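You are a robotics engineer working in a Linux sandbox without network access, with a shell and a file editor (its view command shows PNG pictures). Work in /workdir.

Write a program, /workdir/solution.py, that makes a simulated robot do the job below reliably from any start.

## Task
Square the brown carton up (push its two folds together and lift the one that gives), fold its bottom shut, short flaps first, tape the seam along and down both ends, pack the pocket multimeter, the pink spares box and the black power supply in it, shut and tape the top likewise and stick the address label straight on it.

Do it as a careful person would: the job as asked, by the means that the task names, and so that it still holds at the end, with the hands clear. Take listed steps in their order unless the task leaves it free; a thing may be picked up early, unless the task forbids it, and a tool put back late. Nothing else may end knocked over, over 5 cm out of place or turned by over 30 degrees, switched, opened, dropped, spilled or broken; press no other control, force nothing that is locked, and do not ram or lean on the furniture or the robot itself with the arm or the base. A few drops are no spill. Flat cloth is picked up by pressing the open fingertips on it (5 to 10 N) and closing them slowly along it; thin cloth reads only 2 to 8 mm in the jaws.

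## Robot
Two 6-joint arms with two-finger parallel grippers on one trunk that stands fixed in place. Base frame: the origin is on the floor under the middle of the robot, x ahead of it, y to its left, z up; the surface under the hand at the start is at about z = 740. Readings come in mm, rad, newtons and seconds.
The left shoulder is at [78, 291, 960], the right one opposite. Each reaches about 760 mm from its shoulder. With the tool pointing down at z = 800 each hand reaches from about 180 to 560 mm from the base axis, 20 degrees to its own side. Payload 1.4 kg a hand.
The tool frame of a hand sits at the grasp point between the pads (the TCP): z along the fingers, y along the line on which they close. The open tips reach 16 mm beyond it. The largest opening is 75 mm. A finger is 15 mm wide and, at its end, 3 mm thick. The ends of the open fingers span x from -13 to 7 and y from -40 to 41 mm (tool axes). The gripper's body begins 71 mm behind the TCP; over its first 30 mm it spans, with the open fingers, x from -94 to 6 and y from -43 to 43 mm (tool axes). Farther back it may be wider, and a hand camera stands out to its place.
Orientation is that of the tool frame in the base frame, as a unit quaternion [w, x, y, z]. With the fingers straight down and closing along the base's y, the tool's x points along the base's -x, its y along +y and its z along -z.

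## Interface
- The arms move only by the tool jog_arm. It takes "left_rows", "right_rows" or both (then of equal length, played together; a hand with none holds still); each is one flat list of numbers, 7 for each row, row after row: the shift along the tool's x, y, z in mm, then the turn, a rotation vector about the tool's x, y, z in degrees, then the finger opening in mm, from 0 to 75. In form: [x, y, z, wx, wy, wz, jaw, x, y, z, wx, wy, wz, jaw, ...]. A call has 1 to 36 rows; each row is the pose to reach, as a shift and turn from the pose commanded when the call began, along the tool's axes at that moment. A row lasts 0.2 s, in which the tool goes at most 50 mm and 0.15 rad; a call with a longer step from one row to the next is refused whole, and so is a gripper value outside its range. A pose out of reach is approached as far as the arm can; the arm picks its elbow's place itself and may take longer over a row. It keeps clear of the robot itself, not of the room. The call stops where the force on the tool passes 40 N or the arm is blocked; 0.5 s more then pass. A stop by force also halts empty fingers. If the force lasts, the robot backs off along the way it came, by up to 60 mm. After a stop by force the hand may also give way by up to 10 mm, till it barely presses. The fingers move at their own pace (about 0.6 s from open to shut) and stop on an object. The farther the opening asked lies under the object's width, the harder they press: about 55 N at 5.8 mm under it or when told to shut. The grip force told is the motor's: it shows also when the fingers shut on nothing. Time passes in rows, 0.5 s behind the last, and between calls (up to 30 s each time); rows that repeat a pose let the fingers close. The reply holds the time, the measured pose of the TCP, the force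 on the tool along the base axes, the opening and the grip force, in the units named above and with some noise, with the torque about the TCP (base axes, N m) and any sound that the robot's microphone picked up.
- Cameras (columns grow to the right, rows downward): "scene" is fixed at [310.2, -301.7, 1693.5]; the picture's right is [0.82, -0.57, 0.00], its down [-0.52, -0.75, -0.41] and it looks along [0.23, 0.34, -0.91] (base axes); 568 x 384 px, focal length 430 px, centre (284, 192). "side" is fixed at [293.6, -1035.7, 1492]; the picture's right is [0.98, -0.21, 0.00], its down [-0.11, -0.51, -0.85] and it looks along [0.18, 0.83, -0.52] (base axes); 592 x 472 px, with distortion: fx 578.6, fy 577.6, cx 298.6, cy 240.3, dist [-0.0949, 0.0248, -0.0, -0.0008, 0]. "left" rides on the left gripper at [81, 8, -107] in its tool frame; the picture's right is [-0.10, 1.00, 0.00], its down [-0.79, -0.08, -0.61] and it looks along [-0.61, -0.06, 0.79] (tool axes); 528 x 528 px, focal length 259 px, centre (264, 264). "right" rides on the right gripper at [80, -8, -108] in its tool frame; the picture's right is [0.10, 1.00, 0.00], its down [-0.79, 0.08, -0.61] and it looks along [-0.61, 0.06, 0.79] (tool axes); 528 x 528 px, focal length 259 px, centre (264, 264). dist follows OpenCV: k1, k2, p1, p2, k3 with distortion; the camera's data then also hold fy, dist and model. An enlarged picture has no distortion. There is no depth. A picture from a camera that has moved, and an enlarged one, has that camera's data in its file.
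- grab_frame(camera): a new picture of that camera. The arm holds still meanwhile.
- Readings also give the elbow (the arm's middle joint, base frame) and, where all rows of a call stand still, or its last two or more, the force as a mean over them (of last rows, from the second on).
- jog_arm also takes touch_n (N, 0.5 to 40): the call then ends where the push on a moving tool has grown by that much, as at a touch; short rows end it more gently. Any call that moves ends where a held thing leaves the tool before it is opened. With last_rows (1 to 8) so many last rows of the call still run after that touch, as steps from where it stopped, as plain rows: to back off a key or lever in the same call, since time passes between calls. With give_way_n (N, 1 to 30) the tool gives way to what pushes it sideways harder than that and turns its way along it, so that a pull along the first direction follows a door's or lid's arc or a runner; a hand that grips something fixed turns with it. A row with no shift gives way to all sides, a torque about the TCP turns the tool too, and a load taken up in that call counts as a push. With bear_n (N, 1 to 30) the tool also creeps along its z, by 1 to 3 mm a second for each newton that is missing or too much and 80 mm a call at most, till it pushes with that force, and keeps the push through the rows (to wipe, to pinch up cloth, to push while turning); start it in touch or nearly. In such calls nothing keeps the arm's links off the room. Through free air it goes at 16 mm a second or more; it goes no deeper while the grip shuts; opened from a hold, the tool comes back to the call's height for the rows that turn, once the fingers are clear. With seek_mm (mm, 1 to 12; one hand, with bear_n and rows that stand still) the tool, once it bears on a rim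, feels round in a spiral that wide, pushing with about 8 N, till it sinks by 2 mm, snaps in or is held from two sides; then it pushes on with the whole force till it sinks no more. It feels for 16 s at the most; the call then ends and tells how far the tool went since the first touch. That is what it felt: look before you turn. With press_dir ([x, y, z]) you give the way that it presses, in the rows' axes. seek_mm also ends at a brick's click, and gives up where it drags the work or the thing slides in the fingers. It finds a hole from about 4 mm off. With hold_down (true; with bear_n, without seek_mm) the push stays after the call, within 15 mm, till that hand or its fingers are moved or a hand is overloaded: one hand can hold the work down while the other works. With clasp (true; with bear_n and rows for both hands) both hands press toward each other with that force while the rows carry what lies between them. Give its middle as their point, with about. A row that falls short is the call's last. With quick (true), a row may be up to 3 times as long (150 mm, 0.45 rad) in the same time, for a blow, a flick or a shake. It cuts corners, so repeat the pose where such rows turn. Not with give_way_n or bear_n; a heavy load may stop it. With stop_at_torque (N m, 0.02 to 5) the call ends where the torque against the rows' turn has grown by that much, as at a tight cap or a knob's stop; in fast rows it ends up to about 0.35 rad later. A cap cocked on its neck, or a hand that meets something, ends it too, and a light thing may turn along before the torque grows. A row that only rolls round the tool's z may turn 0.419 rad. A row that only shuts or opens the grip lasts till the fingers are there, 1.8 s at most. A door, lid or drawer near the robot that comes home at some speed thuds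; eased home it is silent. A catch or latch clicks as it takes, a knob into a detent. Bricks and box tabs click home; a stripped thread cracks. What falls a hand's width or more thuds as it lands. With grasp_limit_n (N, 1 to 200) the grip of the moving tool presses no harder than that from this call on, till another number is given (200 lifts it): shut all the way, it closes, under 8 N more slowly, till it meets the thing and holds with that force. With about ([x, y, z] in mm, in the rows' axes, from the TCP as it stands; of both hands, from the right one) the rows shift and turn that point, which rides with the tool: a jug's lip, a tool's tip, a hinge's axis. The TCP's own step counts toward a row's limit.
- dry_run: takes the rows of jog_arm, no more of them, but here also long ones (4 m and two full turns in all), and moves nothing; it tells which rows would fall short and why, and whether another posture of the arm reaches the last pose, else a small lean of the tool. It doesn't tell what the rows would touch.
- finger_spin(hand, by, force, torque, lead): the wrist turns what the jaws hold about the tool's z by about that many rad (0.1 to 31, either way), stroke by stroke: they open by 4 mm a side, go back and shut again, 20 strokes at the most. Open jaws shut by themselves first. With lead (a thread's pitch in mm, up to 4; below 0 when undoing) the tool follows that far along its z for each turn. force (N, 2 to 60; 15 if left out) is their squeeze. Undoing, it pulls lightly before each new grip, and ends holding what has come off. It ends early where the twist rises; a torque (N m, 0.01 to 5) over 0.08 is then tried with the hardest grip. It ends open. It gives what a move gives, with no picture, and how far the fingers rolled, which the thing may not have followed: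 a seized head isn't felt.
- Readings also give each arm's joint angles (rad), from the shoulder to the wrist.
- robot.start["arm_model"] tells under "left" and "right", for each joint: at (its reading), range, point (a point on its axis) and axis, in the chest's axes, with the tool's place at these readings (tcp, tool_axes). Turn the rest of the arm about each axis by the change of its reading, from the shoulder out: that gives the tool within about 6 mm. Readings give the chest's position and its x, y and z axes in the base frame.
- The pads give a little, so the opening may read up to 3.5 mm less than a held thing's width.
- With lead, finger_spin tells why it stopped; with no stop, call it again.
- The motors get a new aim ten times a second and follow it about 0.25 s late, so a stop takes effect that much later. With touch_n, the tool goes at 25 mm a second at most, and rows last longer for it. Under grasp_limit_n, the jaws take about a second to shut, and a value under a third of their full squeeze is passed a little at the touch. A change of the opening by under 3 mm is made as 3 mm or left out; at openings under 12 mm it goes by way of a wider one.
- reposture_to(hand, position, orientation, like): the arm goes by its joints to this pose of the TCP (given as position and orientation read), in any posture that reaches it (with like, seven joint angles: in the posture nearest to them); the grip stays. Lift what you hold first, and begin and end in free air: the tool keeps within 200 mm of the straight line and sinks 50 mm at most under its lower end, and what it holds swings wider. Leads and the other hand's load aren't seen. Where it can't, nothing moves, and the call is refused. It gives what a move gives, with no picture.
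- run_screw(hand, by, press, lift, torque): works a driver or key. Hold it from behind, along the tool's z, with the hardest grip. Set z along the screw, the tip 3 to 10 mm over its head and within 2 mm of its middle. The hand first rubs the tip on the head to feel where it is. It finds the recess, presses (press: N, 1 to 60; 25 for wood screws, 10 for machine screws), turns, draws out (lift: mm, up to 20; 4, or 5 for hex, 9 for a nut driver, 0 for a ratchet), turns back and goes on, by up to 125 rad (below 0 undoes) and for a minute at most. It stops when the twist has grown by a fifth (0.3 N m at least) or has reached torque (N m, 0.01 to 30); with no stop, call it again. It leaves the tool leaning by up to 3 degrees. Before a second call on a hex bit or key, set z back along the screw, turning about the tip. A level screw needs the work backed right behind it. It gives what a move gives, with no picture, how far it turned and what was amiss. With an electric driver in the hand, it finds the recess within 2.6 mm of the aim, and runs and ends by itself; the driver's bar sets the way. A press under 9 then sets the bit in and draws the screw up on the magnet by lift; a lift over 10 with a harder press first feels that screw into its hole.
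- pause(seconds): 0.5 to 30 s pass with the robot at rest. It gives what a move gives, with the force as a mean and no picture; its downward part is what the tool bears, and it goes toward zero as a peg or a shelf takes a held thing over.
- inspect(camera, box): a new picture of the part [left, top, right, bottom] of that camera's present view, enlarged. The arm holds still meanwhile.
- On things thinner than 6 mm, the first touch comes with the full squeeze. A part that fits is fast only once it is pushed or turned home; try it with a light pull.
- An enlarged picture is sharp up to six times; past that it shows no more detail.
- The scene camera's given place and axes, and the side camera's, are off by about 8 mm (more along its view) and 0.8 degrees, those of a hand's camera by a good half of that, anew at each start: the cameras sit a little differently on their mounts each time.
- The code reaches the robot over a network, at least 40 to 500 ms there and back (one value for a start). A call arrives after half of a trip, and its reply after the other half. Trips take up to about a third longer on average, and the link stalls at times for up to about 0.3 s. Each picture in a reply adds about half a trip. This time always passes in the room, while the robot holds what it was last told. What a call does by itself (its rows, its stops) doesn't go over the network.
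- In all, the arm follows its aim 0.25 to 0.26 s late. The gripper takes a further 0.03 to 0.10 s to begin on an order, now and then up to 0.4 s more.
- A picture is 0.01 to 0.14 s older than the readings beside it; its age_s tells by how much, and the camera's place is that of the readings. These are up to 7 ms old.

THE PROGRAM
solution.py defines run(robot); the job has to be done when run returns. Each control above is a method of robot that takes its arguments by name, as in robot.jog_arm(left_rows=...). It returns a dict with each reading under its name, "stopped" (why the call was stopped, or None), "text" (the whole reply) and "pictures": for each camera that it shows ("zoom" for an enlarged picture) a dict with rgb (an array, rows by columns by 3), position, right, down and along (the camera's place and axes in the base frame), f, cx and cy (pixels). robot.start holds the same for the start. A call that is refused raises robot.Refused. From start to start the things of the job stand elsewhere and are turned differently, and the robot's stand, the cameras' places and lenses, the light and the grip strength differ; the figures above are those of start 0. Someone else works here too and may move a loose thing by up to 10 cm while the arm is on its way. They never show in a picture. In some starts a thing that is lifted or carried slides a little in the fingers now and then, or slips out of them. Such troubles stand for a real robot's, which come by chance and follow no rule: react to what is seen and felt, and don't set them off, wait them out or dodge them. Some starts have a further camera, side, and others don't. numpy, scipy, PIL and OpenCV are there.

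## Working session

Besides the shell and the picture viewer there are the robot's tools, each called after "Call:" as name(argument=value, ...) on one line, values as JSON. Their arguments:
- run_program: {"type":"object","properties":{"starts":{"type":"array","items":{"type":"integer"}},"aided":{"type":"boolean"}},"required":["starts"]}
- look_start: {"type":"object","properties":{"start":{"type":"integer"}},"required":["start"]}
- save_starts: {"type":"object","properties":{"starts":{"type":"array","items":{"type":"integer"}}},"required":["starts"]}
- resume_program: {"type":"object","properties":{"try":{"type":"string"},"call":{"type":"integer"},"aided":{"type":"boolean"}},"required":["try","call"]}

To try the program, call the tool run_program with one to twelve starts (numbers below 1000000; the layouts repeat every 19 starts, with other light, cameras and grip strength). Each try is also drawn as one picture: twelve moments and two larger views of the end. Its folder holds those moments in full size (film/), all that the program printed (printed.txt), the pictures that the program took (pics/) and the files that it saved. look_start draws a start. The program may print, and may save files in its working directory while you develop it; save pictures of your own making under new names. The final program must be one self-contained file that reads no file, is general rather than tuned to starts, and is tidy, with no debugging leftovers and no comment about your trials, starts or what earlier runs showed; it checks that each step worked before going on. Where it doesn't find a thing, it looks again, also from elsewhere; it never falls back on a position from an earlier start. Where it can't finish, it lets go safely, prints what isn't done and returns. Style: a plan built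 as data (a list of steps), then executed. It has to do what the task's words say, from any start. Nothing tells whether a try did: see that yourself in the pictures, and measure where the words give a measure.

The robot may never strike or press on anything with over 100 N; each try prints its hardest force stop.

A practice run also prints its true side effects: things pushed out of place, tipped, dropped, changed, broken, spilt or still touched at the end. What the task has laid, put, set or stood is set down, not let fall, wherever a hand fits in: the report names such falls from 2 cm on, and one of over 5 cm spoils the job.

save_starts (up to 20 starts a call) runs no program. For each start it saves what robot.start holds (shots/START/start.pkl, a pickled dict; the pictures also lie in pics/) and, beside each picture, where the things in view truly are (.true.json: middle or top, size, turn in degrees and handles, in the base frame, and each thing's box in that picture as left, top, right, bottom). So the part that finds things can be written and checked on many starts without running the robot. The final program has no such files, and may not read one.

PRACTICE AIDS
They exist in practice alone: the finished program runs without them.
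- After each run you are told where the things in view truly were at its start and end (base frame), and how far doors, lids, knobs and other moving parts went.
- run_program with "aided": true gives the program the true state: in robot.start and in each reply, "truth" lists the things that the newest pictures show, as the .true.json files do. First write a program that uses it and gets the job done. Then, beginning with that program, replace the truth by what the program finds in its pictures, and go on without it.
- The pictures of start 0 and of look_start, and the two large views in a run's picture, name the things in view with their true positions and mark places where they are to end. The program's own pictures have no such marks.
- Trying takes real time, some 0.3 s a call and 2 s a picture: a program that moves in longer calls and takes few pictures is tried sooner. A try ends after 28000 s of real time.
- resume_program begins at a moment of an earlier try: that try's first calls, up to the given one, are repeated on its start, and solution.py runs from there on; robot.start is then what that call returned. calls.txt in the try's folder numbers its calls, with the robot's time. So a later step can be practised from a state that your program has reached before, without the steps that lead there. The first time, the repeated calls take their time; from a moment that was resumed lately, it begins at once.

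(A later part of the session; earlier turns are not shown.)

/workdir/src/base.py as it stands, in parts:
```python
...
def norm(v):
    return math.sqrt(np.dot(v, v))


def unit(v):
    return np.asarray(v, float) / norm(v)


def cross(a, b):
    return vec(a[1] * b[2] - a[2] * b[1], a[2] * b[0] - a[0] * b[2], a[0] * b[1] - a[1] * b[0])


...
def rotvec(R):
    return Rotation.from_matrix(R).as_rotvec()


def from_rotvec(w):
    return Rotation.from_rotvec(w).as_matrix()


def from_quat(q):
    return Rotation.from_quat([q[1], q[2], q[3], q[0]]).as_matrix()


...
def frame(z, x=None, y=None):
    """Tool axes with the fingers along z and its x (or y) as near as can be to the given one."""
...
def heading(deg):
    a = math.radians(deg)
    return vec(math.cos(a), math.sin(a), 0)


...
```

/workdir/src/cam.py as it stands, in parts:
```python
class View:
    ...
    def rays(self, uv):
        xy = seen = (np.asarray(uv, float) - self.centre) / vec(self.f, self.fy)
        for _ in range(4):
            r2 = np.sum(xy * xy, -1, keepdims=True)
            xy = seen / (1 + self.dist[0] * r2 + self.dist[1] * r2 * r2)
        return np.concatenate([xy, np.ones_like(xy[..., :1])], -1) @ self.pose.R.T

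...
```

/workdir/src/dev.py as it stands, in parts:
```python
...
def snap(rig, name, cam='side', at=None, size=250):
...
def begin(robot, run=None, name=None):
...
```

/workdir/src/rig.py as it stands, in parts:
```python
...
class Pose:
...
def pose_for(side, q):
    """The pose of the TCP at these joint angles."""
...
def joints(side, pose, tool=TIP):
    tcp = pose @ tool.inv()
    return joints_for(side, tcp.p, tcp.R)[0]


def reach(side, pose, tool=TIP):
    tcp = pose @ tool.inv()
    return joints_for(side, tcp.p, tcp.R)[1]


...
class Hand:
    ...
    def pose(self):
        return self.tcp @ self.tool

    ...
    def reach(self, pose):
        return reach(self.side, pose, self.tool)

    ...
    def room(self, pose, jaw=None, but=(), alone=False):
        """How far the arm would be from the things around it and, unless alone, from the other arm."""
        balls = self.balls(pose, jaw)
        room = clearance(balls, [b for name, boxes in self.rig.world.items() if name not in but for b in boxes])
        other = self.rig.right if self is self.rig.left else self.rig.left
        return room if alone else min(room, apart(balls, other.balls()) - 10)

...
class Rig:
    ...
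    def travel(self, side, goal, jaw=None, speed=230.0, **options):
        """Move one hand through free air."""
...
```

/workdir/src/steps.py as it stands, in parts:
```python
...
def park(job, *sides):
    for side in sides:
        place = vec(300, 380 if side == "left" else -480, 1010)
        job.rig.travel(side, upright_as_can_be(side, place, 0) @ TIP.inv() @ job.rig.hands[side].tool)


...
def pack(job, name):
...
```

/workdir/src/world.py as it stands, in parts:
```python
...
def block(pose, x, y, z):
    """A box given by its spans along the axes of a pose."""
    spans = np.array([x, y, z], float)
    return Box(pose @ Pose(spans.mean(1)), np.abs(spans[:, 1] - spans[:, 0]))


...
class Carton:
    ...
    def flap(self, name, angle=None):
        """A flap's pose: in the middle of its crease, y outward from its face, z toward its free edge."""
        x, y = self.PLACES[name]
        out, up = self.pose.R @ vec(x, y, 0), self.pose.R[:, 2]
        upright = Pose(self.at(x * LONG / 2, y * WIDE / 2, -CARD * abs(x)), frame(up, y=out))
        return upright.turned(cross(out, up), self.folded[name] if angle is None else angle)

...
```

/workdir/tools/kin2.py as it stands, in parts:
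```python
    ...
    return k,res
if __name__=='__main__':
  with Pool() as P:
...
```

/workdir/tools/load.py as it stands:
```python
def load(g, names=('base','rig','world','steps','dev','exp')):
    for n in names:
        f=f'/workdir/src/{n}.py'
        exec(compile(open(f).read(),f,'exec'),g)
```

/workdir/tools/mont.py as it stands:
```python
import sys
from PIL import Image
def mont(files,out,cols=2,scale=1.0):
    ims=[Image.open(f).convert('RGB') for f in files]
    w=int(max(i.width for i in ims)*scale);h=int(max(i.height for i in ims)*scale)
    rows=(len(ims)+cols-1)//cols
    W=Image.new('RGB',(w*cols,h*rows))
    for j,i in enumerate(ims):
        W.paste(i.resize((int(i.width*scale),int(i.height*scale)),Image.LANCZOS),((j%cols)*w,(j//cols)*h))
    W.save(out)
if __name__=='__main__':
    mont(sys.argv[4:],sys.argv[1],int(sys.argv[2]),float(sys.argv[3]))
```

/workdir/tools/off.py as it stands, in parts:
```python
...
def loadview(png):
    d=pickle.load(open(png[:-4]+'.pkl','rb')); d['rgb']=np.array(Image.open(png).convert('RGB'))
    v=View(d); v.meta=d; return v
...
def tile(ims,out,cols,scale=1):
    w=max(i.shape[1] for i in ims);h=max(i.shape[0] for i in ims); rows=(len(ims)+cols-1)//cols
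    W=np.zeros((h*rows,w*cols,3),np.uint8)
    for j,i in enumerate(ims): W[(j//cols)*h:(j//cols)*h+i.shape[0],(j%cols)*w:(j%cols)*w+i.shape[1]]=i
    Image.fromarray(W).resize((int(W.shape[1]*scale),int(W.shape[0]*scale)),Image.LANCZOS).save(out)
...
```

```bash
cd /workdir
python3 -c "
import cv2,scipy,numpy;print(cv2.__version__,scipy.__version__,numpy.__version__,cv2.SIFT_create())"
python3 - <<'E'
import pickle
s=pickle.load(open('/workdir/shots/10/start.pkl','rb'))
import pprint; pprint.pprint(s['arm_model']['right'],width=200,compact=True); print([k for k in s]); print({k:v for k,v in s['pictures']['right'].items() if k!='rgb'})
E
cat > solution.py <<'E'
import sys; sys.path.insert(0,'/workdir/tools')
from load import load; load(globals())
def run(robot):
    rig,S=begin(robot); job=Job(rig,S); dice=np.random.default_rng(1)
    rig.world['leaflet']=[block(Pose((0,0,0)),(620,1000),(-600,100),(740,1020))]; rig.world['low']=[block(Pose((0,0,0)),(150,1000),(-900,600),(740,830))]
    park(job,'left','right'); snap(rig,'s','scene')
    for side in SIDES:
        hand=rig.hands[side]; poses=[]
        while len(poses)<18:
            p=vec(dice.uniform(250,560),dice.uniform(-350,200) if side=='left' else dice.uniform(-350,120),dice.uniform(850,1040)); aim=vec(dice.uniform(450,700),dice.uniform(-200,150),760)
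            d=unit(aim-p); R=frame(d,x=-heading(dice.uniform(-180,180))+UP*0.5)@rot((0,1,0),25); g=Pose(p,R)
            if hand.reach(g)>0.2 and hand.room(g,75)>15 and R[2,2]<-0.3: poses.append(g)
        order=[poses.pop()]
        while poses: poses.sort(key=lambda g:norm((joints(side,g)-joints(side,order[-1]))*SWEEP)); order.append(poses.pop(0))
        for g in order+[order[-3],order[0]]:
            rig.travel(side,g,75,rest=3); snap(rig,'c',side)
        park(job,side)
E
time python3 tools/fake.py
```

```text
4.12.0 1.16.1 2.3.5 < cv2.SIFT 0x7fcc4bea97d0>
{'at': [0.60877, 0.39636, 0.0, 1.44409, 1.30638, 1.57254, 0.6065],
 'axis': [[0.0, 0.0, 1.0], [-0.5719, 0.8203, 0.0], [0.0, 0.0, 0.0], [-0.5719, 0.8203, 0.0], [-0.5719, 0.8203, 0.0], [-0.8203, -0.5719, 0.0053], [-0.0034, -0.0044, -1.0]],
 'point': [[60.0, -300.0, -40.9], [76.4, -288.5, 0.0], [76.4, -288.5, 0.0], [160.0, -230.3, 243.5], [366.8, -86.1, 236.1], [398.9, -63.7, 161.9], [366.4, -86.5, 126.8]],
 'range': [[-2.58309, 3.01942], [-1.53589, 2.05949], [0.0, 0.0], [0.03491, 3.05433], [-1.53589, 1.53589], [0.03491, 3.10669], [-2.05949, 2.05949]],
 'slides': [False, False, False, False, False, False, False],
 'tcp': [322.0, -87.2, -4.1],
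 'tool_axes': [[-1.0, -0.0024, 0.0034], [-0.0024, 1.0, -0.0044], [-0.0034, -0.0044, -1.0]]}
['stopped', 'text', 'clock', 'left_position', 'left_orientation', 'left_force', 'left_wrist_torque', 'left_grip_width', 'left_finger_force', 'left_joint angles', 'left_elbow', 'right_position', 'right_orientation', 'right_force', 'right_wrist_torque', 'right_grip_width', 'right_finger_force', 'right_joint angles', 'right_elbow', 'chest position', 'chest axes', 'pictures', 'arm_model']
{'position': array([ 242.8,  -94.7, 1063.7]), 'right': array([-0.101 ,  0.9949, -0.0041]), 'down': array([0.7892, 0.0827, 0.6086]), 'along': array([ 0.6058,  0.0582, -0.7935]), 'f': 259.0, 'cx': 264.0, 'cy': 264.0, 'age_s': 0.109}
fake ok
real	0m9.501s
user	0m9.190s
sys	0m0.198s
```

Call:
run_program(starts=[10,2,13], aided=true)

```text
start 10: the program ran to its end; ended at 213 s after 88 calls; force stops 0; side effects: none; picture: runs/045_start10/film.png
truly, at the start (base frame, mm): brown carton middle [430.0, -145.0, 742.0], turned -79.0 degrees; pocket multimeter middle [382.0, 202.0, 754.0], turned -12.0 degrees; brown carton inside top [389.0, -154.0, 818.0], turned -79.0 degrees; pink spares box middle [331.0, 70.0, 754.0], turned -5.0 degrees; black power supply middle [424.0, 75.0, 755.0], turned 140.0 degrees; address label middle [557.0, 225.0, 815.0], turned -106.0 degrees; brown carton left bottom flap middle [343.0, -127.0, 748.0], turned to 0.0 degrees (shut 90.0, open 0.0); brown carton front bottom flap middle [346.0, -162.0, 742.0], turned to 0.0 degrees (shut 90.0, open 0.0); brown carton left wall middle [423.0, -111.0, 748.0], turned to 2.0 degrees (shut 90.0, open 0.0); brown carton left top flap middle [504.0, -95.0, 748.0], turned to 0.0 degrees (shut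 90.0, open 0.0); brown carton front top flap middle [515.0, -129.0, 742.0], turned to 0.0 degrees (shut 90.0, open 0.0); brown carton back bottom flap middle [374.0, -309.0, 751.0], turned to 0.0 degrees (shut 90.0, open 0.0); brown carton back wall middle [459.0, -293.0, 751.0], turned to 178.0 degrees (shut 90.0, open 0.0); label feeder middle [582.0, 218.0, 777.0], turned -106.0 degrees; brown carton right bottom flap middle [385.0, -343.0, 744.0], turned to -0.0 degrees (shut 90.0, open 0.0); brown carton right wall middle [466.0, -327.0, 744.0], turned to 2.0 degrees (shut 90.0, open 0.0)
truly, at the end (base frame, mm): pocket multimeter middle [382.0, 202.0, 754.0], turned -12.0 degrees; brown carton inside top [389.0, -154.0, 818.0], turned -79.0 degrees; pink spares box middle [331.0, 70.0, 754.0], turned -5.0 degrees; black power supply middle [424.0, 75.0, 755.0], turned 140.0 degrees; address label middle [557.0, 225.0, 815.0], turned -106.0 degrees; brown carton right bottom flap middle [385.0, -343.0, 744.0], turned to -0.0 degrees (shut 90.0, open 0.0); blue tape gun middle [481.0, -481.0, 769.0], turned 35.0 degrees; brown carton back bottom flap middle [374.0, -309.0, 751.0], turned to 0.0 degrees (shut 90.0, open 0.0); brown carton right wall middle [466.0, -327.0, 744.0], turned to 2.0 degrees (shut 90.0, open 0.0); brown carton back wall middle [459.0, -293.0, 751.0], turned to 178.0 degrees (shut 90.0, open 0.0); label feeder middle [582.0, 218.0, 777.0], turned -106.0 degrees; brown carton back top flap middle [544.0, -276.0, 751.0], turned to 0.0 degrees (shut 90.0, open 0.0); brown carton front bottom flap middle [346.0, -162.0, 742.0], turned to 0.0 degrees (shut 90.0, open 0.0)
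truly, parts that move: brown carton left bottom flap turns from 90 (shut) to 0 (open) degrees: 0 at the start, 0 to 0 on the way, 0 at the end; brown carton front bottom flap turns from 90 (shut) to 0 (open) degrees: 0 at the start, 0 to 0 on the way, 0 at the end; brown carton left wall turns from 90 (shut) to 0 (open) degrees: 2 at the start, 2 to 2 on the way, 2 at the end; brown carton left top flap turns from 90 (shut) to 0 (open) degrees: 0 at the start, 0 to 0 on the way, 0 at the end; brown carton front top flap turns from 90 (shut) to 0 (open) degrees: 0 at the start, 0 to 0 on the way, 0 at the end; brown carton back bottom flap turns from 90 (shut) to 0 (open) degrees: 0 at the start, 0 to 0 on the way, 0 at the end; brown carton back wall turns from 90 (shut) to 0 (open) degrees: 178 at the start, 178 to 178 on the way, 178 at the end; brown carton right bottom flap turns from 90 (shut) to 0 (open) degrees: -0 at the start, -0 to -0 on the way, -0 at the end

start 2: the program ran to its end; ended at 206 s after 88 calls; force stops 0; side effects: none; picture: runs/045_start2/film.png
truly, at the start (base frame, mm): brown carton middle [481.0, -155.0, 742.0], turned -90.0 degrees; pocket multimeter middle [504.0, 32.0, 754.0], turned -174.0 degrees; brown carton inside top [438.0, -155.0, 818.0], turned -90.0 degrees; pink spares box middle [356.0, 53.0, 754.0], turned -37.0 degrees; black power supply middle [612.0, 7.0, 755.0], turned 27.0 degrees; address label middle [615.0, 130.0, 815.0], turned -90.0 degrees; brown carton left bottom flap middle [398.0, -120.0, 748.0], turned to 0.0 degrees (shut 90.0, open 0.0); brown carton front bottom flap middle [394.0, -155.0, 742.0], turned to 0.0 degrees (shut 90.0, open 0.0); brown carton left wall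 middle [480.0, -120.0, 748.0], turned to 2.0 degrees (shut 90.0, open 0.0); brown carton back bottom flap middle [394.0, -305.0, 751.0], turned to 0.0 degrees (shut 90.0, open 0.0); brown carton right bottom flap middle [398.0, -340.0, 744.0], turned to -0.0 degrees (shut 90.0, open 0.0); brown carton back wall middle [480.0, -305.0, 751.0], turned to 178.0 degrees (shut 90.0, open 0.0); brown carton left top flap middle [563.0, -120.0, 748.0], turned to 0.0 degrees (shut 90.0, open 0.0); brown carton front top flap middle [567.0, -155.0, 742.0], turned to 0.0 degrees (shut 90.0, open 0.0); brown carton right wall middle [480.0, -340.0, 744.0], turned to 2.0 degrees (shut 90.0, open 0.0); brown carton back top flap middle [567.0, -305.0, 751.0], turned to 0.0 degrees (shut 90.0, open 0.0)
truly, at the end (base frame, mm): pocket multimeter middle [504.0, 32.0, 754.0], turned -174.0 degrees; brown carton inside top [438.0, -155.0, 818.0], turned -90.0 degrees; pink spares box middle [356.0, 53.0, 754.0], turned -37.0 degrees; black power supply middle [612.0, 7.0, 755.0], turned 27.0 degrees; address label middle [615.0, 130.0, 815.0], turned -90.0 degrees; brown carton right bottom flap middle [398.0, -340.0, 744.0], turned to -0.0 degrees (shut 90.0, open 0.0); brown carton back bottom flap middle [394.0, -305.0, 751.0], turned to 0.0 degrees (shut 90.0, open 0.0); blue tape gun middle [499.0, -566.0, 769.0], turned 10.0 degrees; brown carton right wall middle [480.0, -340.0, 744.0], turned to 2.0 degrees (shut 90.0, open 0.0); brown carton back wall middle [480.0, -305.0, 751.0], turned to 178.0 degrees (shut 90.0, open 0.0); brown carton back top flap middle [567.0, -305.0, 751.0], turned to 0.0 degrees (shut 90.0, open 0.0); brown carton front bottom flap middle [394.0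, -155.0, 742.0], turned to 0.0 degrees (shut 90.0, open 0.0)
truly, parts that move: brown carton left bottom flap turns from 90 (shut) to 0 (open) degrees: 0 at the start, 0 to 0 on the way, 0 at the end; brown carton front bottom flap turns from 90 (shut) to 0 (open) degrees: 0 at the start, 0 to 0 on the way, 0 at the end; brown carton left wall turns from 90 (shut) to 0 (open) degrees: 2 at the start, 2 to 2 on the way, 2 at the end; brown carton back bottom flap turns from 90 (shut) to 0 (open) degrees: 0 at the start, 0 to 0 on the way, 0 at the end; brown carton right bottom flap turns from 90 (shut) to 0 (open) degrees: -0 at the start, -0 to -0 on the way, -0 at the end; brown carton back wall turns from 90 (shut) to 0 (open) degrees: 178 at the start, 178 to 178 on the way, 178 at the end; brown carton left top flap turns from 90 (shut) to 0 (open) degrees: 0 at the start, 0 to 0 on the way, 0 at the end; brown carton front top flap turns from 90 (shut) to 0 (open) degrees: 0 at the start, 0 to 0 on the way, 0 at the end

start 13: the program ran to its end; ended at 216 s after 88 calls; force stops 0; side effects: none; picture: runs/045_start13/film.png
truly, at the start (base frame, mm): brown carton middle [434.0, -144.0, 742.0], turned -100.0 degrees; pocket multimeter middle [395.0, 242.0, 754.0], turned -9.0 degrees; brown carton inside top [393.0, -137.0, 818.0], turned -100.0 degrees; pink spares box middle [491.0, 78.0, 754.0], turned 16.0 degrees; black power supply middle [551.0, 206.0, 755.0], turned 130.0 degrees; address label middle [708.0, 63.0, 815.0], turned -95.0 degrees; brown carton left bottom flap middle [360.0, -95.0, 748.0], turned to 0.0 degrees (shut 90.0, open 0.0); brown carton front bottom flap middle [349.0, -129.0, 742.0],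 turned to 0.0 degrees (shut 90.0, open 0.0); brown carton left wall middle [441.0, -110.0, 748.0], turned to 2.0 degrees (shut 90.0, open 0.0); brown carton back bottom flap middle [322.0, -276.0, 751.0], turned to 0.0 degrees (shut 90.0, open 0.0); brown carton left top flap middle [522.0, -125.0, 748.0], turned to 0.0 degrees (shut 90.0, open 0.0); brown carton back wall middle [407.0, -292.0, 751.0], turned to 178.0 degrees (shut 90.0, open 0.0); brown carton front top flap middle [519.0, -160.0, 742.0], turned to 0.0 degrees (shut 90.0, open 0.0); brown carton right bottom flap middle [320.0, -311.0, 744.0], turned to -0.0 degrees (shut 90.0, open 0.0); brown carton right wall middle [401.0, -326.0, 744.0], turned to 2.0 degrees (shut 90.0, open 0.0); brown carton back top flap middle [492.0, -307.0, 751.0], turned to 0.0 degrees (shut 90.0, open 0.0)
truly, at the end (base frame, mm): pocket multimeter middle [395.0, 242.0, 754.0], turned -9.0 degrees; brown carton inside top [393.0, -137.0, 818.0], turned -100.0 degrees; pink spares box middle [491.0, 78.0, 754.0], turned 16.0 degrees; black power supply middle [551.0, 206.0, 755.0], turned 130.0 degrees; address label middle [708.0, 63.0, 815.0], turned -95.0 degrees; brown carton right bottom flap middle [320.0, -311.0, 744.0], turned to -0.0 degrees (shut 90.0, open 0.0); blue tape gun middle [479.0, -505.0, 769.0], turned 13.0 degrees; brown carton right wall middle [401.0, -326.0, 744.0], turned to 2.0 degrees (shut 90.0, open 0.0); brown carton back bottom flap middle [322.0, -276.0, 751.0], turned to 0.0 degrees (shut 90.0, open 0.0); brown carton back wall middle [407.0, -292.0, 751.0], turned to 178.0 degrees (shut 90.0, open 0.0); brown carton right top flap middle [482.0, -341.0, 744.0], turned to -0.0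 degrees (shut 90.0, open 0.0); brown carton back top flap middle [492.0, -307.0, 751.0], turned to 0.0 degrees (shut 90.0, open 0.0)
truly, parts that move: brown carton left bottom flap turns from 90 (shut) to 0 (open) degrees: 0 at the start, 0 to 0 on the way, 0 at the end; brown carton front bottom flap turns from 90 (shut) to 0 (open) degrees: 0 at the start, 0 to 0 on the way, 0 at the end; brown carton left wall turns from 90 (shut) to 0 (open) degrees: 2 at the start, 2 to 2 on the way, 2 at the end; brown carton back bottom flap turns from 90 (shut) to 0 (open) degrees: 0 at the start, 0 to 0 on the way, 0 at the end; brown carton left top flap turns from 90 (shut) to 0 (open) degrees: 0 at the start, 0 to 0 on the way, 0 at the end; brown carton back wall turns from 90 (shut) to 0 (open) degrees: 178 at the start, 178 to 178 on the way, 178 at the end; brown carton front top flap turns from 90 (shut) to 0 (open) degrees: 0 at the start, 0 to 0 on the way, 0 at the end; brown carton right bottom flap turns from 90 (shut) to 0 (open) degrees: -0 at the start, -0 to -0 on the way, -0 at the end
```

```bash
cd /workdir; ls runs | tail -3; d=$(ls -d runs/*_start10 | tail -1); python3 tools/mont.py v/a.png 8 0.36 $d/p[0-9]*_c_*.png
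```

```text
045_start10
045_start13
045_start2
```

View /workdir/v/a.png

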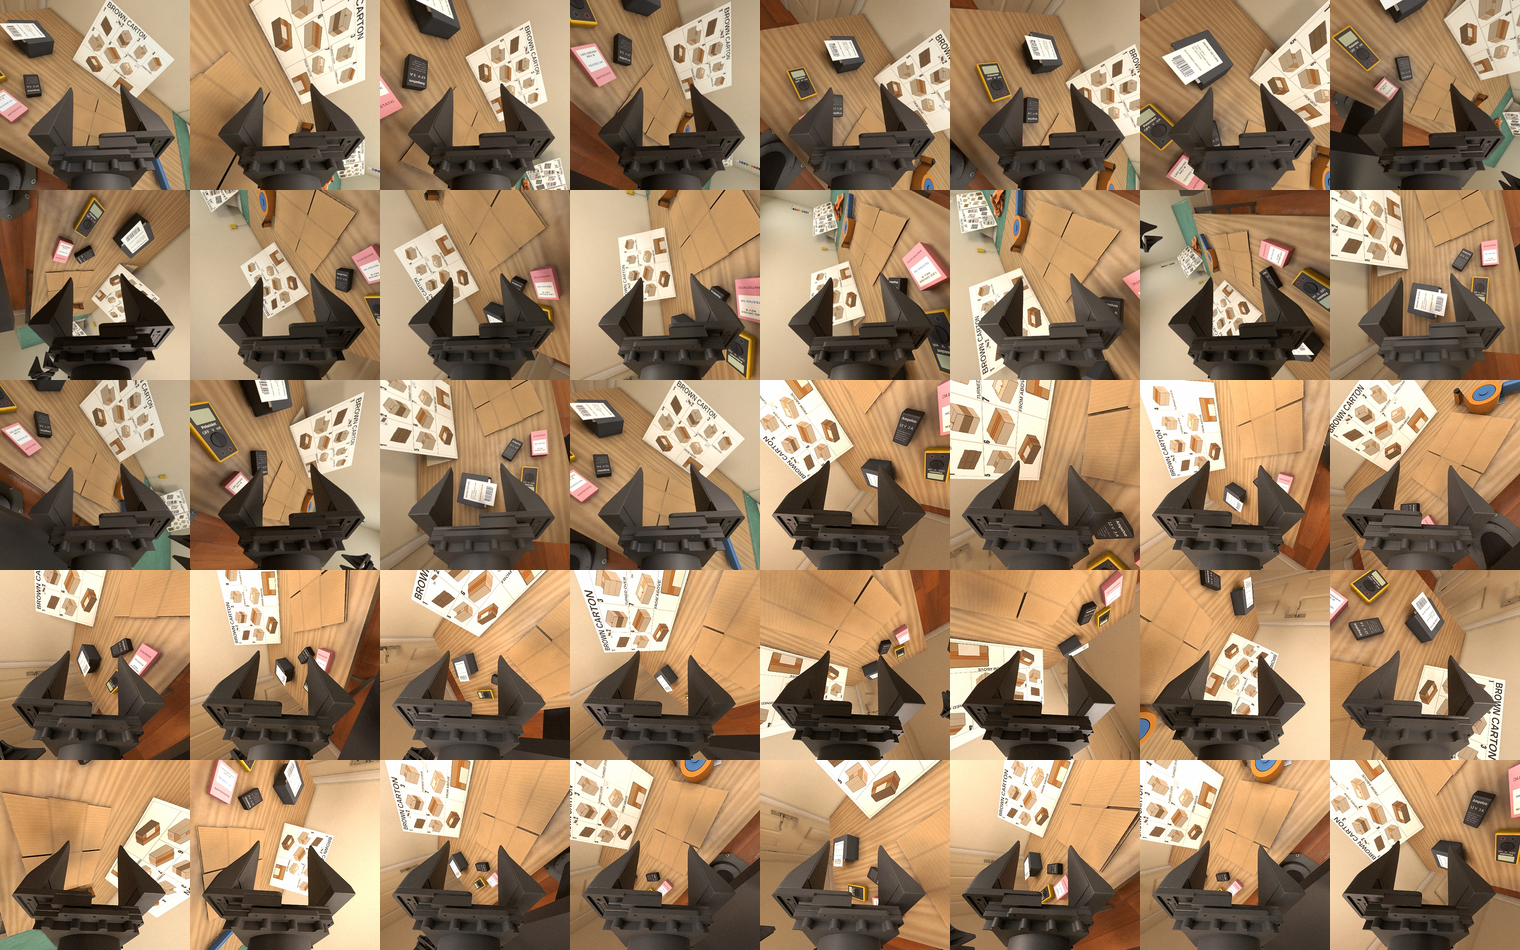

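```bash
cd /workdir; cat > tools/sfm.py <<'E'
import sys,time; sys.path.insert(0,'/workdir/tools')
from off import *
from scipy.sparse.csgraph import connected_components
from scipy.sparse import coo_matrix
MASK=np.full((528,528),255,np.uint8)
cv2.fillPoly(MASK,[np.array([(50,528),(50,370),(165,225),(215,225),(225,345),(305,345),(315,225),(365,225),(490,370),(490,528)])],0)
def feats(v,hand=True):
    g=cv2.cvtColor(v.rgb,cv2.COLOR_RGB2GRAY)
    k,d=cv2.SIFT_create(1500,contrastThreshold=0.025,enable_precise_upscale=True).detectAndCompute(g,MASK if hand else None)
    return np.array([p.pt for p in k]),np.sqrt(d/d.sum(1,keepdims=True))
def local(v,uv):
    r=v.rays(uv)@v.pose.R; return r/np.linalg.norm(r,axis=1,keepdims=True)
def tracks(V,F):
    first=np.cumsum([0]+[len(f[0]) for f in F]); links=[]
    for i,j in itertools.combinations(range(len(V)),2):
        S=F[i][1]@F[j][1].T; b=S.argmax(1); top=np.partition(S,-2,axis=1)[:,-2:]
        a=np.nonzero((S.argmax(0)[b]==np.arange(len(b)))&((1-top[:,1])<0.62*(1-top[:,0])))[0]; b=b[a]
        ra,rb=local(V[i],F[i][0][a]),local(V[j],F[j][0][b]); A,B=ra@V[i].pose.R.T,rb@V[j].pose.R.T
        n=np.cross(A,B); base=V[j].pose.p-V[i].pose.p
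        ok=np.abs(n@base)<0.15*norm(base)+20*np.linalg.norm(n,axis=1)
        if ok.sum()<15: continue
        a,b,ra,rb=a[ok],b[ok],ra[ok],rb[ok]
        E,inl=cv2.findEssentialMat(ra[:,:2]/ra[:,2:],rb[:,:2]/rb[:,2:],np.eye(3),cv2.RANSAC,0.999,1.0/259)
        if inl is None or inl.sum()<14: continue
        k=inl.ravel()>0; links.append(np.c_[first[i]+a[k],first[j]+b[k]])
    links=np.vstack(links); _,lab=connected_components(coo_matrix((np.ones(len(links)),links.T),(first[-1],)*2),directed=False)
    cam=np.repeat(np.arange(len(V)),np.diff(first)); cnt=np.bincount(lab); u=np.bincount(np.unique(lab*100+cam)//100)
    keep=(cnt[lab]>=3)&(u[lab]==cnt[lab])
    return cam[keep],np.unique(lab[keep],return_inverse=True)[1],np.vstack([local(v,f[0]) for v,f in zip(V,F)])[keep]
def misses(poses,cam,pt,ray,w):
    C=np.array([p.p for p in poses])[cam]; d=np.einsum('nij,nj->ni',np.array([p.R for p in poses])[cam],ray)
    M=(np.eye(3)-d[:,:,None]*d[:,None,:])*w[:,None,None]; n=pt.max()+1
    acc=lambda X:np.stack([np.bincount(pt,c,n) for c in X.T],1)
    X=np.linalg.solve(acc(M.reshape(-1,9)).reshape(n,3,3)+1e-12*np.eye(3),acc(np.einsum('nij,nj->ni',M,C))[...,None])[...,0]
    e=X[pt]-C; dist=np.linalg.norm(e,axis=1); return (e/dist[:,None]-d)*259,X,dist
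def adjust(model,x0,sig,cam,pt,ray,scales=(12,6,3,1.5,1,0.7,0.7,0.7)):
    x=x0.copy(); w=np.ones(len(cam)); dist=np.full(len(cam),400.)
    for s in scales:
        for _ in range(3):
            r,X,dist=misses(model(x),cam,pt,ray,w*(400/dist)**2); e=np.linalg.norm(r,axis=1); w=1/(1+(e/s)**2)**2+1e-6; dist=np.clip(dist,100,3000)
        ww=w*(400/dist)**2; f=lambda x:(misses(model(x),cam,pt,ray,ww)[0]*np.sqrt(w)[:,None]/s).ravel()
        r=f(x); J=np.array([(f(x+np.eye(len(x))[k]*sig[k]*1e-3)-r)/1e-3 for k in range(len(x))]).T
        H=J.T@J+np.eye(len(x)); x=x-sig*np.linalg.solve(H,J.T@r+(x-x0)/sig)
    return x,e,X,w
def load_run(d):
    fs=sorted(glob.glob(d+'/p[0-9]*_c_*.png')); V=[loadview(f) for f in fs]
    for v,f in zip(V,fs):
        v.side='left' if 'left' in f else 'right'; n=v.meta['now']; v.q=np.delete(n[v.side+'_joint angles'],2); v.tcp=Pose(n[v.side+'_position'],from_quat(n[v.side+'_orientation']))
    return V
if __name__=='__main__':
  for d in sys.argv[1:]:
    t=time.time(); V=load_run(d); F=[feats(v) for v in V]; cam,pt,ray=tracks(V,F); print(d,len(cam),pt.max(),np.bincount(cam),time.time()-t)
    model=lambda x:[v.told@Pose(y[:3],from_rotvec(y[3:])) for v,y in zip(V,x.reshape(-1,6))]
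    x,e,X,w=adjust(model,np.zeros(6*len(V)),np.tile([10,10,10,.05,.05,.05],len(V)),cam,pt,ray,(20,12,6,3,1.5,1,.7,.7))
    print('median',np.median(e),'inl',np.mean(e<1),time.time()-t)
    pickle.dump(dict(cam=cam,pt=pt,ray=ray,x=x,e=e,X=X),open(d+'/sfm.pkl','wb'))
E
(python3 tools/sfm.py runs/045_start10 runs/045_start13 &  python3 tools/sfm.py runs/045_start2; wait)
```

```text
runs/045_start2 4975 941 [212 153 144 181 104  87  44  80  55 127 188 128  93 120  69  81 243 104  73 235 257  55 205 182 143 158  30  92  76  52  90  49  63 131 125 150  69 129 139 259] 26.914684772491455
median 0.2633720159941105 inl 0.7658291457286432 31.724681615829468
runs/045_start10 6022 1121 [312 130 204 234 183 200 110 152 106 198 161 150 156 135 144 188 278 189 196 301 191  61 162 160 133 117  86 158  47  49 110  64  43 126 170 146  50 104 124 194] 26.751383781433105
median 0.23208215568955481 inl 0.8052142145466622 32.29872536659241
runs/045_start13 5925 1132 [327 221 207 214 172 192 116 171 116 172 233 189 167 234 139 114 323 167 114 297 209  43 180 166  97 168  48  71  31  27  71  70  55 119 103 121  51 100 114 196] 11.937356233596802
median 0.2377709772555723 inl 0.8062447257383967 16.10657000541687
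```

```bash
cd /workdir; cat > tools/kfit.py <<'E'
from sfm import *
def torques(side,q):
    """gravity torque features: for hand mass, forearm mass"""
    P=lambda q:np.array([(pose_for(side,q)@vec(-35,0,-120))[2], UPPER*math.cos(q[1])+0.6*FORE*math.cos(q[1]+q[2]-FORE_BEND), 0.5*UPPER*math.cos(q[1])])
    g=np.array([(P(q+np.eye(6)[k]*1e-5)-P(q))/1e-5 for k in range(6)])/1000*9.81
    return -g@vec(1.0,1.2,1.5)
def fit(d,kind):
    V=load_run(d); s=pickle.load(open(d+'/sfm.pkl','rb')); free=[v.told@Pose(y[:3],from_rotvec(y[3:])) for v,y in zip(V,s['x'].reshape(-1,6))]
    n=np.bincount(s['cam'],s['e']<1); T=[torques(v.side,v.q) for v in V]
    def model(x):
        out=[]
        for v,t in zip(V,T):
            y=x[7:].reshape(2,-1)[int(v.side=='right')]; q=v.q+y[:6]
            if 'g' in kind: q=q+y[12:18]*t
            if 'b' in kind: q=q+y[18:24]*np.tanh(t/0.05)
            b=Pose(y[24:27],from_rotvec(y[27:30])) if 'B' in kind else Pose((0,0,0)); sh=Pose((60,300 if v.side=='left' else -300,960))
            out.append(sh@b@sh.inv()@pose_for(v.side,q)@(pose_for(v.side,v.q).inv()@v.told)@Pose(y[6:9],from_rotvec(y[9:12])))
        return out
    sig=np.r_[[30]*3,[.05]*3,.03,np.tile(np.r_[[.04]*6,[5]*3,[.01]*3,[.02]*6,[.01]*6,[3]*3,[.01]*3],2)]
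    def res(x):
        G=from_rotvec(x[3:6]); c=vec(450,0,900)
        return np.array([np.r_[G@(f.p-c)*(1+x[6])+c+x[:3]-m.p,np.degrees(rotvec(G@f.R@m.R.T))] for f,m in zip(free,model(x))])
    W=np.sqrt(np.clip(n/100,0.1,1))[:,None]*np.r_[[1]*3,[5]*3]
    r=least_squares(lambda x:np.r_[(res(x)*W).ravel(),x/sig],np.zeros(len(sig)),x_scale=sig,loss='soft_l1',f_scale=2,max_nfev=12); x=r.x; R=res(x)
    print(d,kind,'pos',np.percentile(np.linalg.norm(R[:,:3],axis=1),[50,90]),'deg',np.round(np.percentile(np.linalg.norm(R[:,3:],axis=1),[50,90]),2).tolist())
    for y in x[7:].reshape(2,-1): print('   dq',np.degrees(y[:6]),'mount',y[6:9],np.degrees(y[9:12]),*(['g',np.degrees(y[12:18]).round(2).tolist()] if 'g' in kind else []),*(['b',np.degrees(y[18:24]).round(2).tolist()] if 'b' in kind else []))
    return V,free,model(x),R,T
if __name__=='__main__':
    for d in sorted(glob.glob('runs/045*')):
        for kind in sys.argv[1:]: fit(d,kind)
E
python3 tools/kfit.py o gb > /tmp/w/1.txt & python3 tools/kfit.py g > /tmp/w/2.txt; wait; cat /tmp/w/1.txt /tmp/w/2.txt
```

```text
runs/045_start10 o pos [1.4 2.7] deg [0.23, 0.73]
   dq [-1.9  0.5  0.6 -0.3 -1.3 -1.4] mount [-0.8 -1.5  1.7] [ 0.2 -0.2  0. ]
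   dq [ 1.7 -0.2  0.6 -4.3  0.4 -0.9] mount [1.7 1.1 4. ] [-0.1 -0.1 -0.2]
runs/045_start10 gb pos [1.1 3. ] deg [0.15, 0.38]
   dq [-1.7  0.2  0.5 -0.3 -1.4 -1.3] mount [-0.6 -1.5  1.5] [ 0.2 -0.2 -0. ] g [-0.0, 0.04, 0.02, 0.19, -0.07, -0.04] b [-0.0, 0.01, 0.03, 0.1, 0.14, -0.0]
   dq [ 1.7 -0.9  0.9 -4.2  0.6 -0.8] mount [1.5 1.4 2.7] [ 0.1 -0.1 -0.2] g [0.0, 0.08, -0.04, 0.63, 0.65, 0.12] b [-0.0, -0.06, 0.05, -0.1, 0.39, 0.02]
runs/045_start13 o pos [1.3 2.6] deg [0.19, 0.41]
   dq [ 0.9  1.2 -0.3 -1.4 -0.7 -1.9] mount [ 1.2 -2.2 -4.8] [-0.5 -0.1  0. ]
   dq [-0.6  1.   0.3  0.2  1.1 -1.3] mount [-0.7 -1.6 15.9] [-0.2 -0.1 -0.1]
runs/045_start13 gb pos [1.2 2.3] deg [0.14, 0.31]
   dq [ 1.   0.9 -0.3 -1.5 -0.7 -1.9] mount [ 1.2 -2.1 -5.3] [-0.3 -0.1  0. ] g [0.0, 0.03, 0.03, 0.27, 0.37, -0.03] b [-0.0, 0.06, -0.02, -0.01, 0.17, 0.01]
   dq [-0.6  0.7  0.4  0.1  1.1 -1.2] mount [-0.9 -1.7 15.8] [-0.1 -0.1 -0.1] g [-0.0, 0.03, 0.01, 0.39, 0.45, 0.12] b [-0.0, 0.04, 0.02, 0.07, 0.12, 0.05]
runs/045_start2 o pos [1.5 2.4] deg [0.22, 0.47]
   dq [-0.1  0.7  0.6  1.8 -0.2  0.3] mount [ 2.8  4.8 -0.7] [-0.2  0.1 -0.1]
   dq [ 0.1  0.8  0.3  2.7  0.9 -0. ] mount [-3.1  0.9 -3.5] [ 0.4 -0.3 -0.2]
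runs/045_start2 gb pos [1.4 2.5] deg [0.17, 0.34]
   dq [-0.1  0.2  0.4  1.7 -0.1  0.4] mount [ 2.9  4.8 -0.9] [-0.1  0.1 -0.1] g [-0.0, 0.05, 0.03, 0.31, -0.24, 0.06] b [0.0, 0.01, 0.03, 0.12, 0.2, -0.06]
   dq [ 0.1  0.5  0.3  2.6  0.9 -0. ] mount [-3.1  1.  -3.8] [ 0.4 -0.3 -0.1] g [-0.0, 0.03, -0.02, 0.18, -0.48, -0.15] b [0.0, 0.03, 0.02, 0.19, 0.16, -0.0]
runs/045_start10 g pos [1.1 3.1] deg [0.16, 0.43]
   dq [-1.7  0.2  0.5 -0.2 -1.4 -1.3] mount [-0.6 -1.6  1.6] [ 0.2 -0.2 -0. ] g [-0.0, 0.04, 0.02, 0.17, 0.22, 0.03]
   dq [ 1.7 -0.9  0.9 -4.2  0.6 -0.8] mount [1.5 1.4 2.8] [ 0.1 -0.1 -0.2] g [-0.0, 0.08, -0.02, 0.38, 1.63, 0.56]
runs/045_start13 g pos [1.2 2.4] deg [0.16, 0.32]
   dq [ 1.   1.  -0.4 -1.4 -0.7 -1.9] mount [ 1.2 -2.1 -5.2] [-0.4 -0.1  0. ] g [0.0, 0.02, 0.03, 0.24, 0.7, 0.16]
   dq [-0.6  0.7  0.4  0.1  1.1 -1.2] mount [-0.9 -1.7 15.7] [-0.1 -0.1 -0.1] g [-0.0, 0.03, 0.01, 0.49, 0.77, 0.39]
runs/045_start2 g pos [1.4 2.5] deg [0.21, 0.39]
   dq [-0.   0.2  0.4  1.9 -0.1  0.4] mount [ 2.9  4.7 -0.9] [-0.1  0.1 -0.1] g [-0.0, 0.05, 0.03, 0.27, 0.13, -0.23]
   dq [ 0.1  0.4  0.4  2.7  0.9 -0. ] mount [-3.2  1.  -4. ] [ 0.4 -0.3 -0.1] g [-0.0, 0.03, -0.03, 0.45, -0.0, -0.21]
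```

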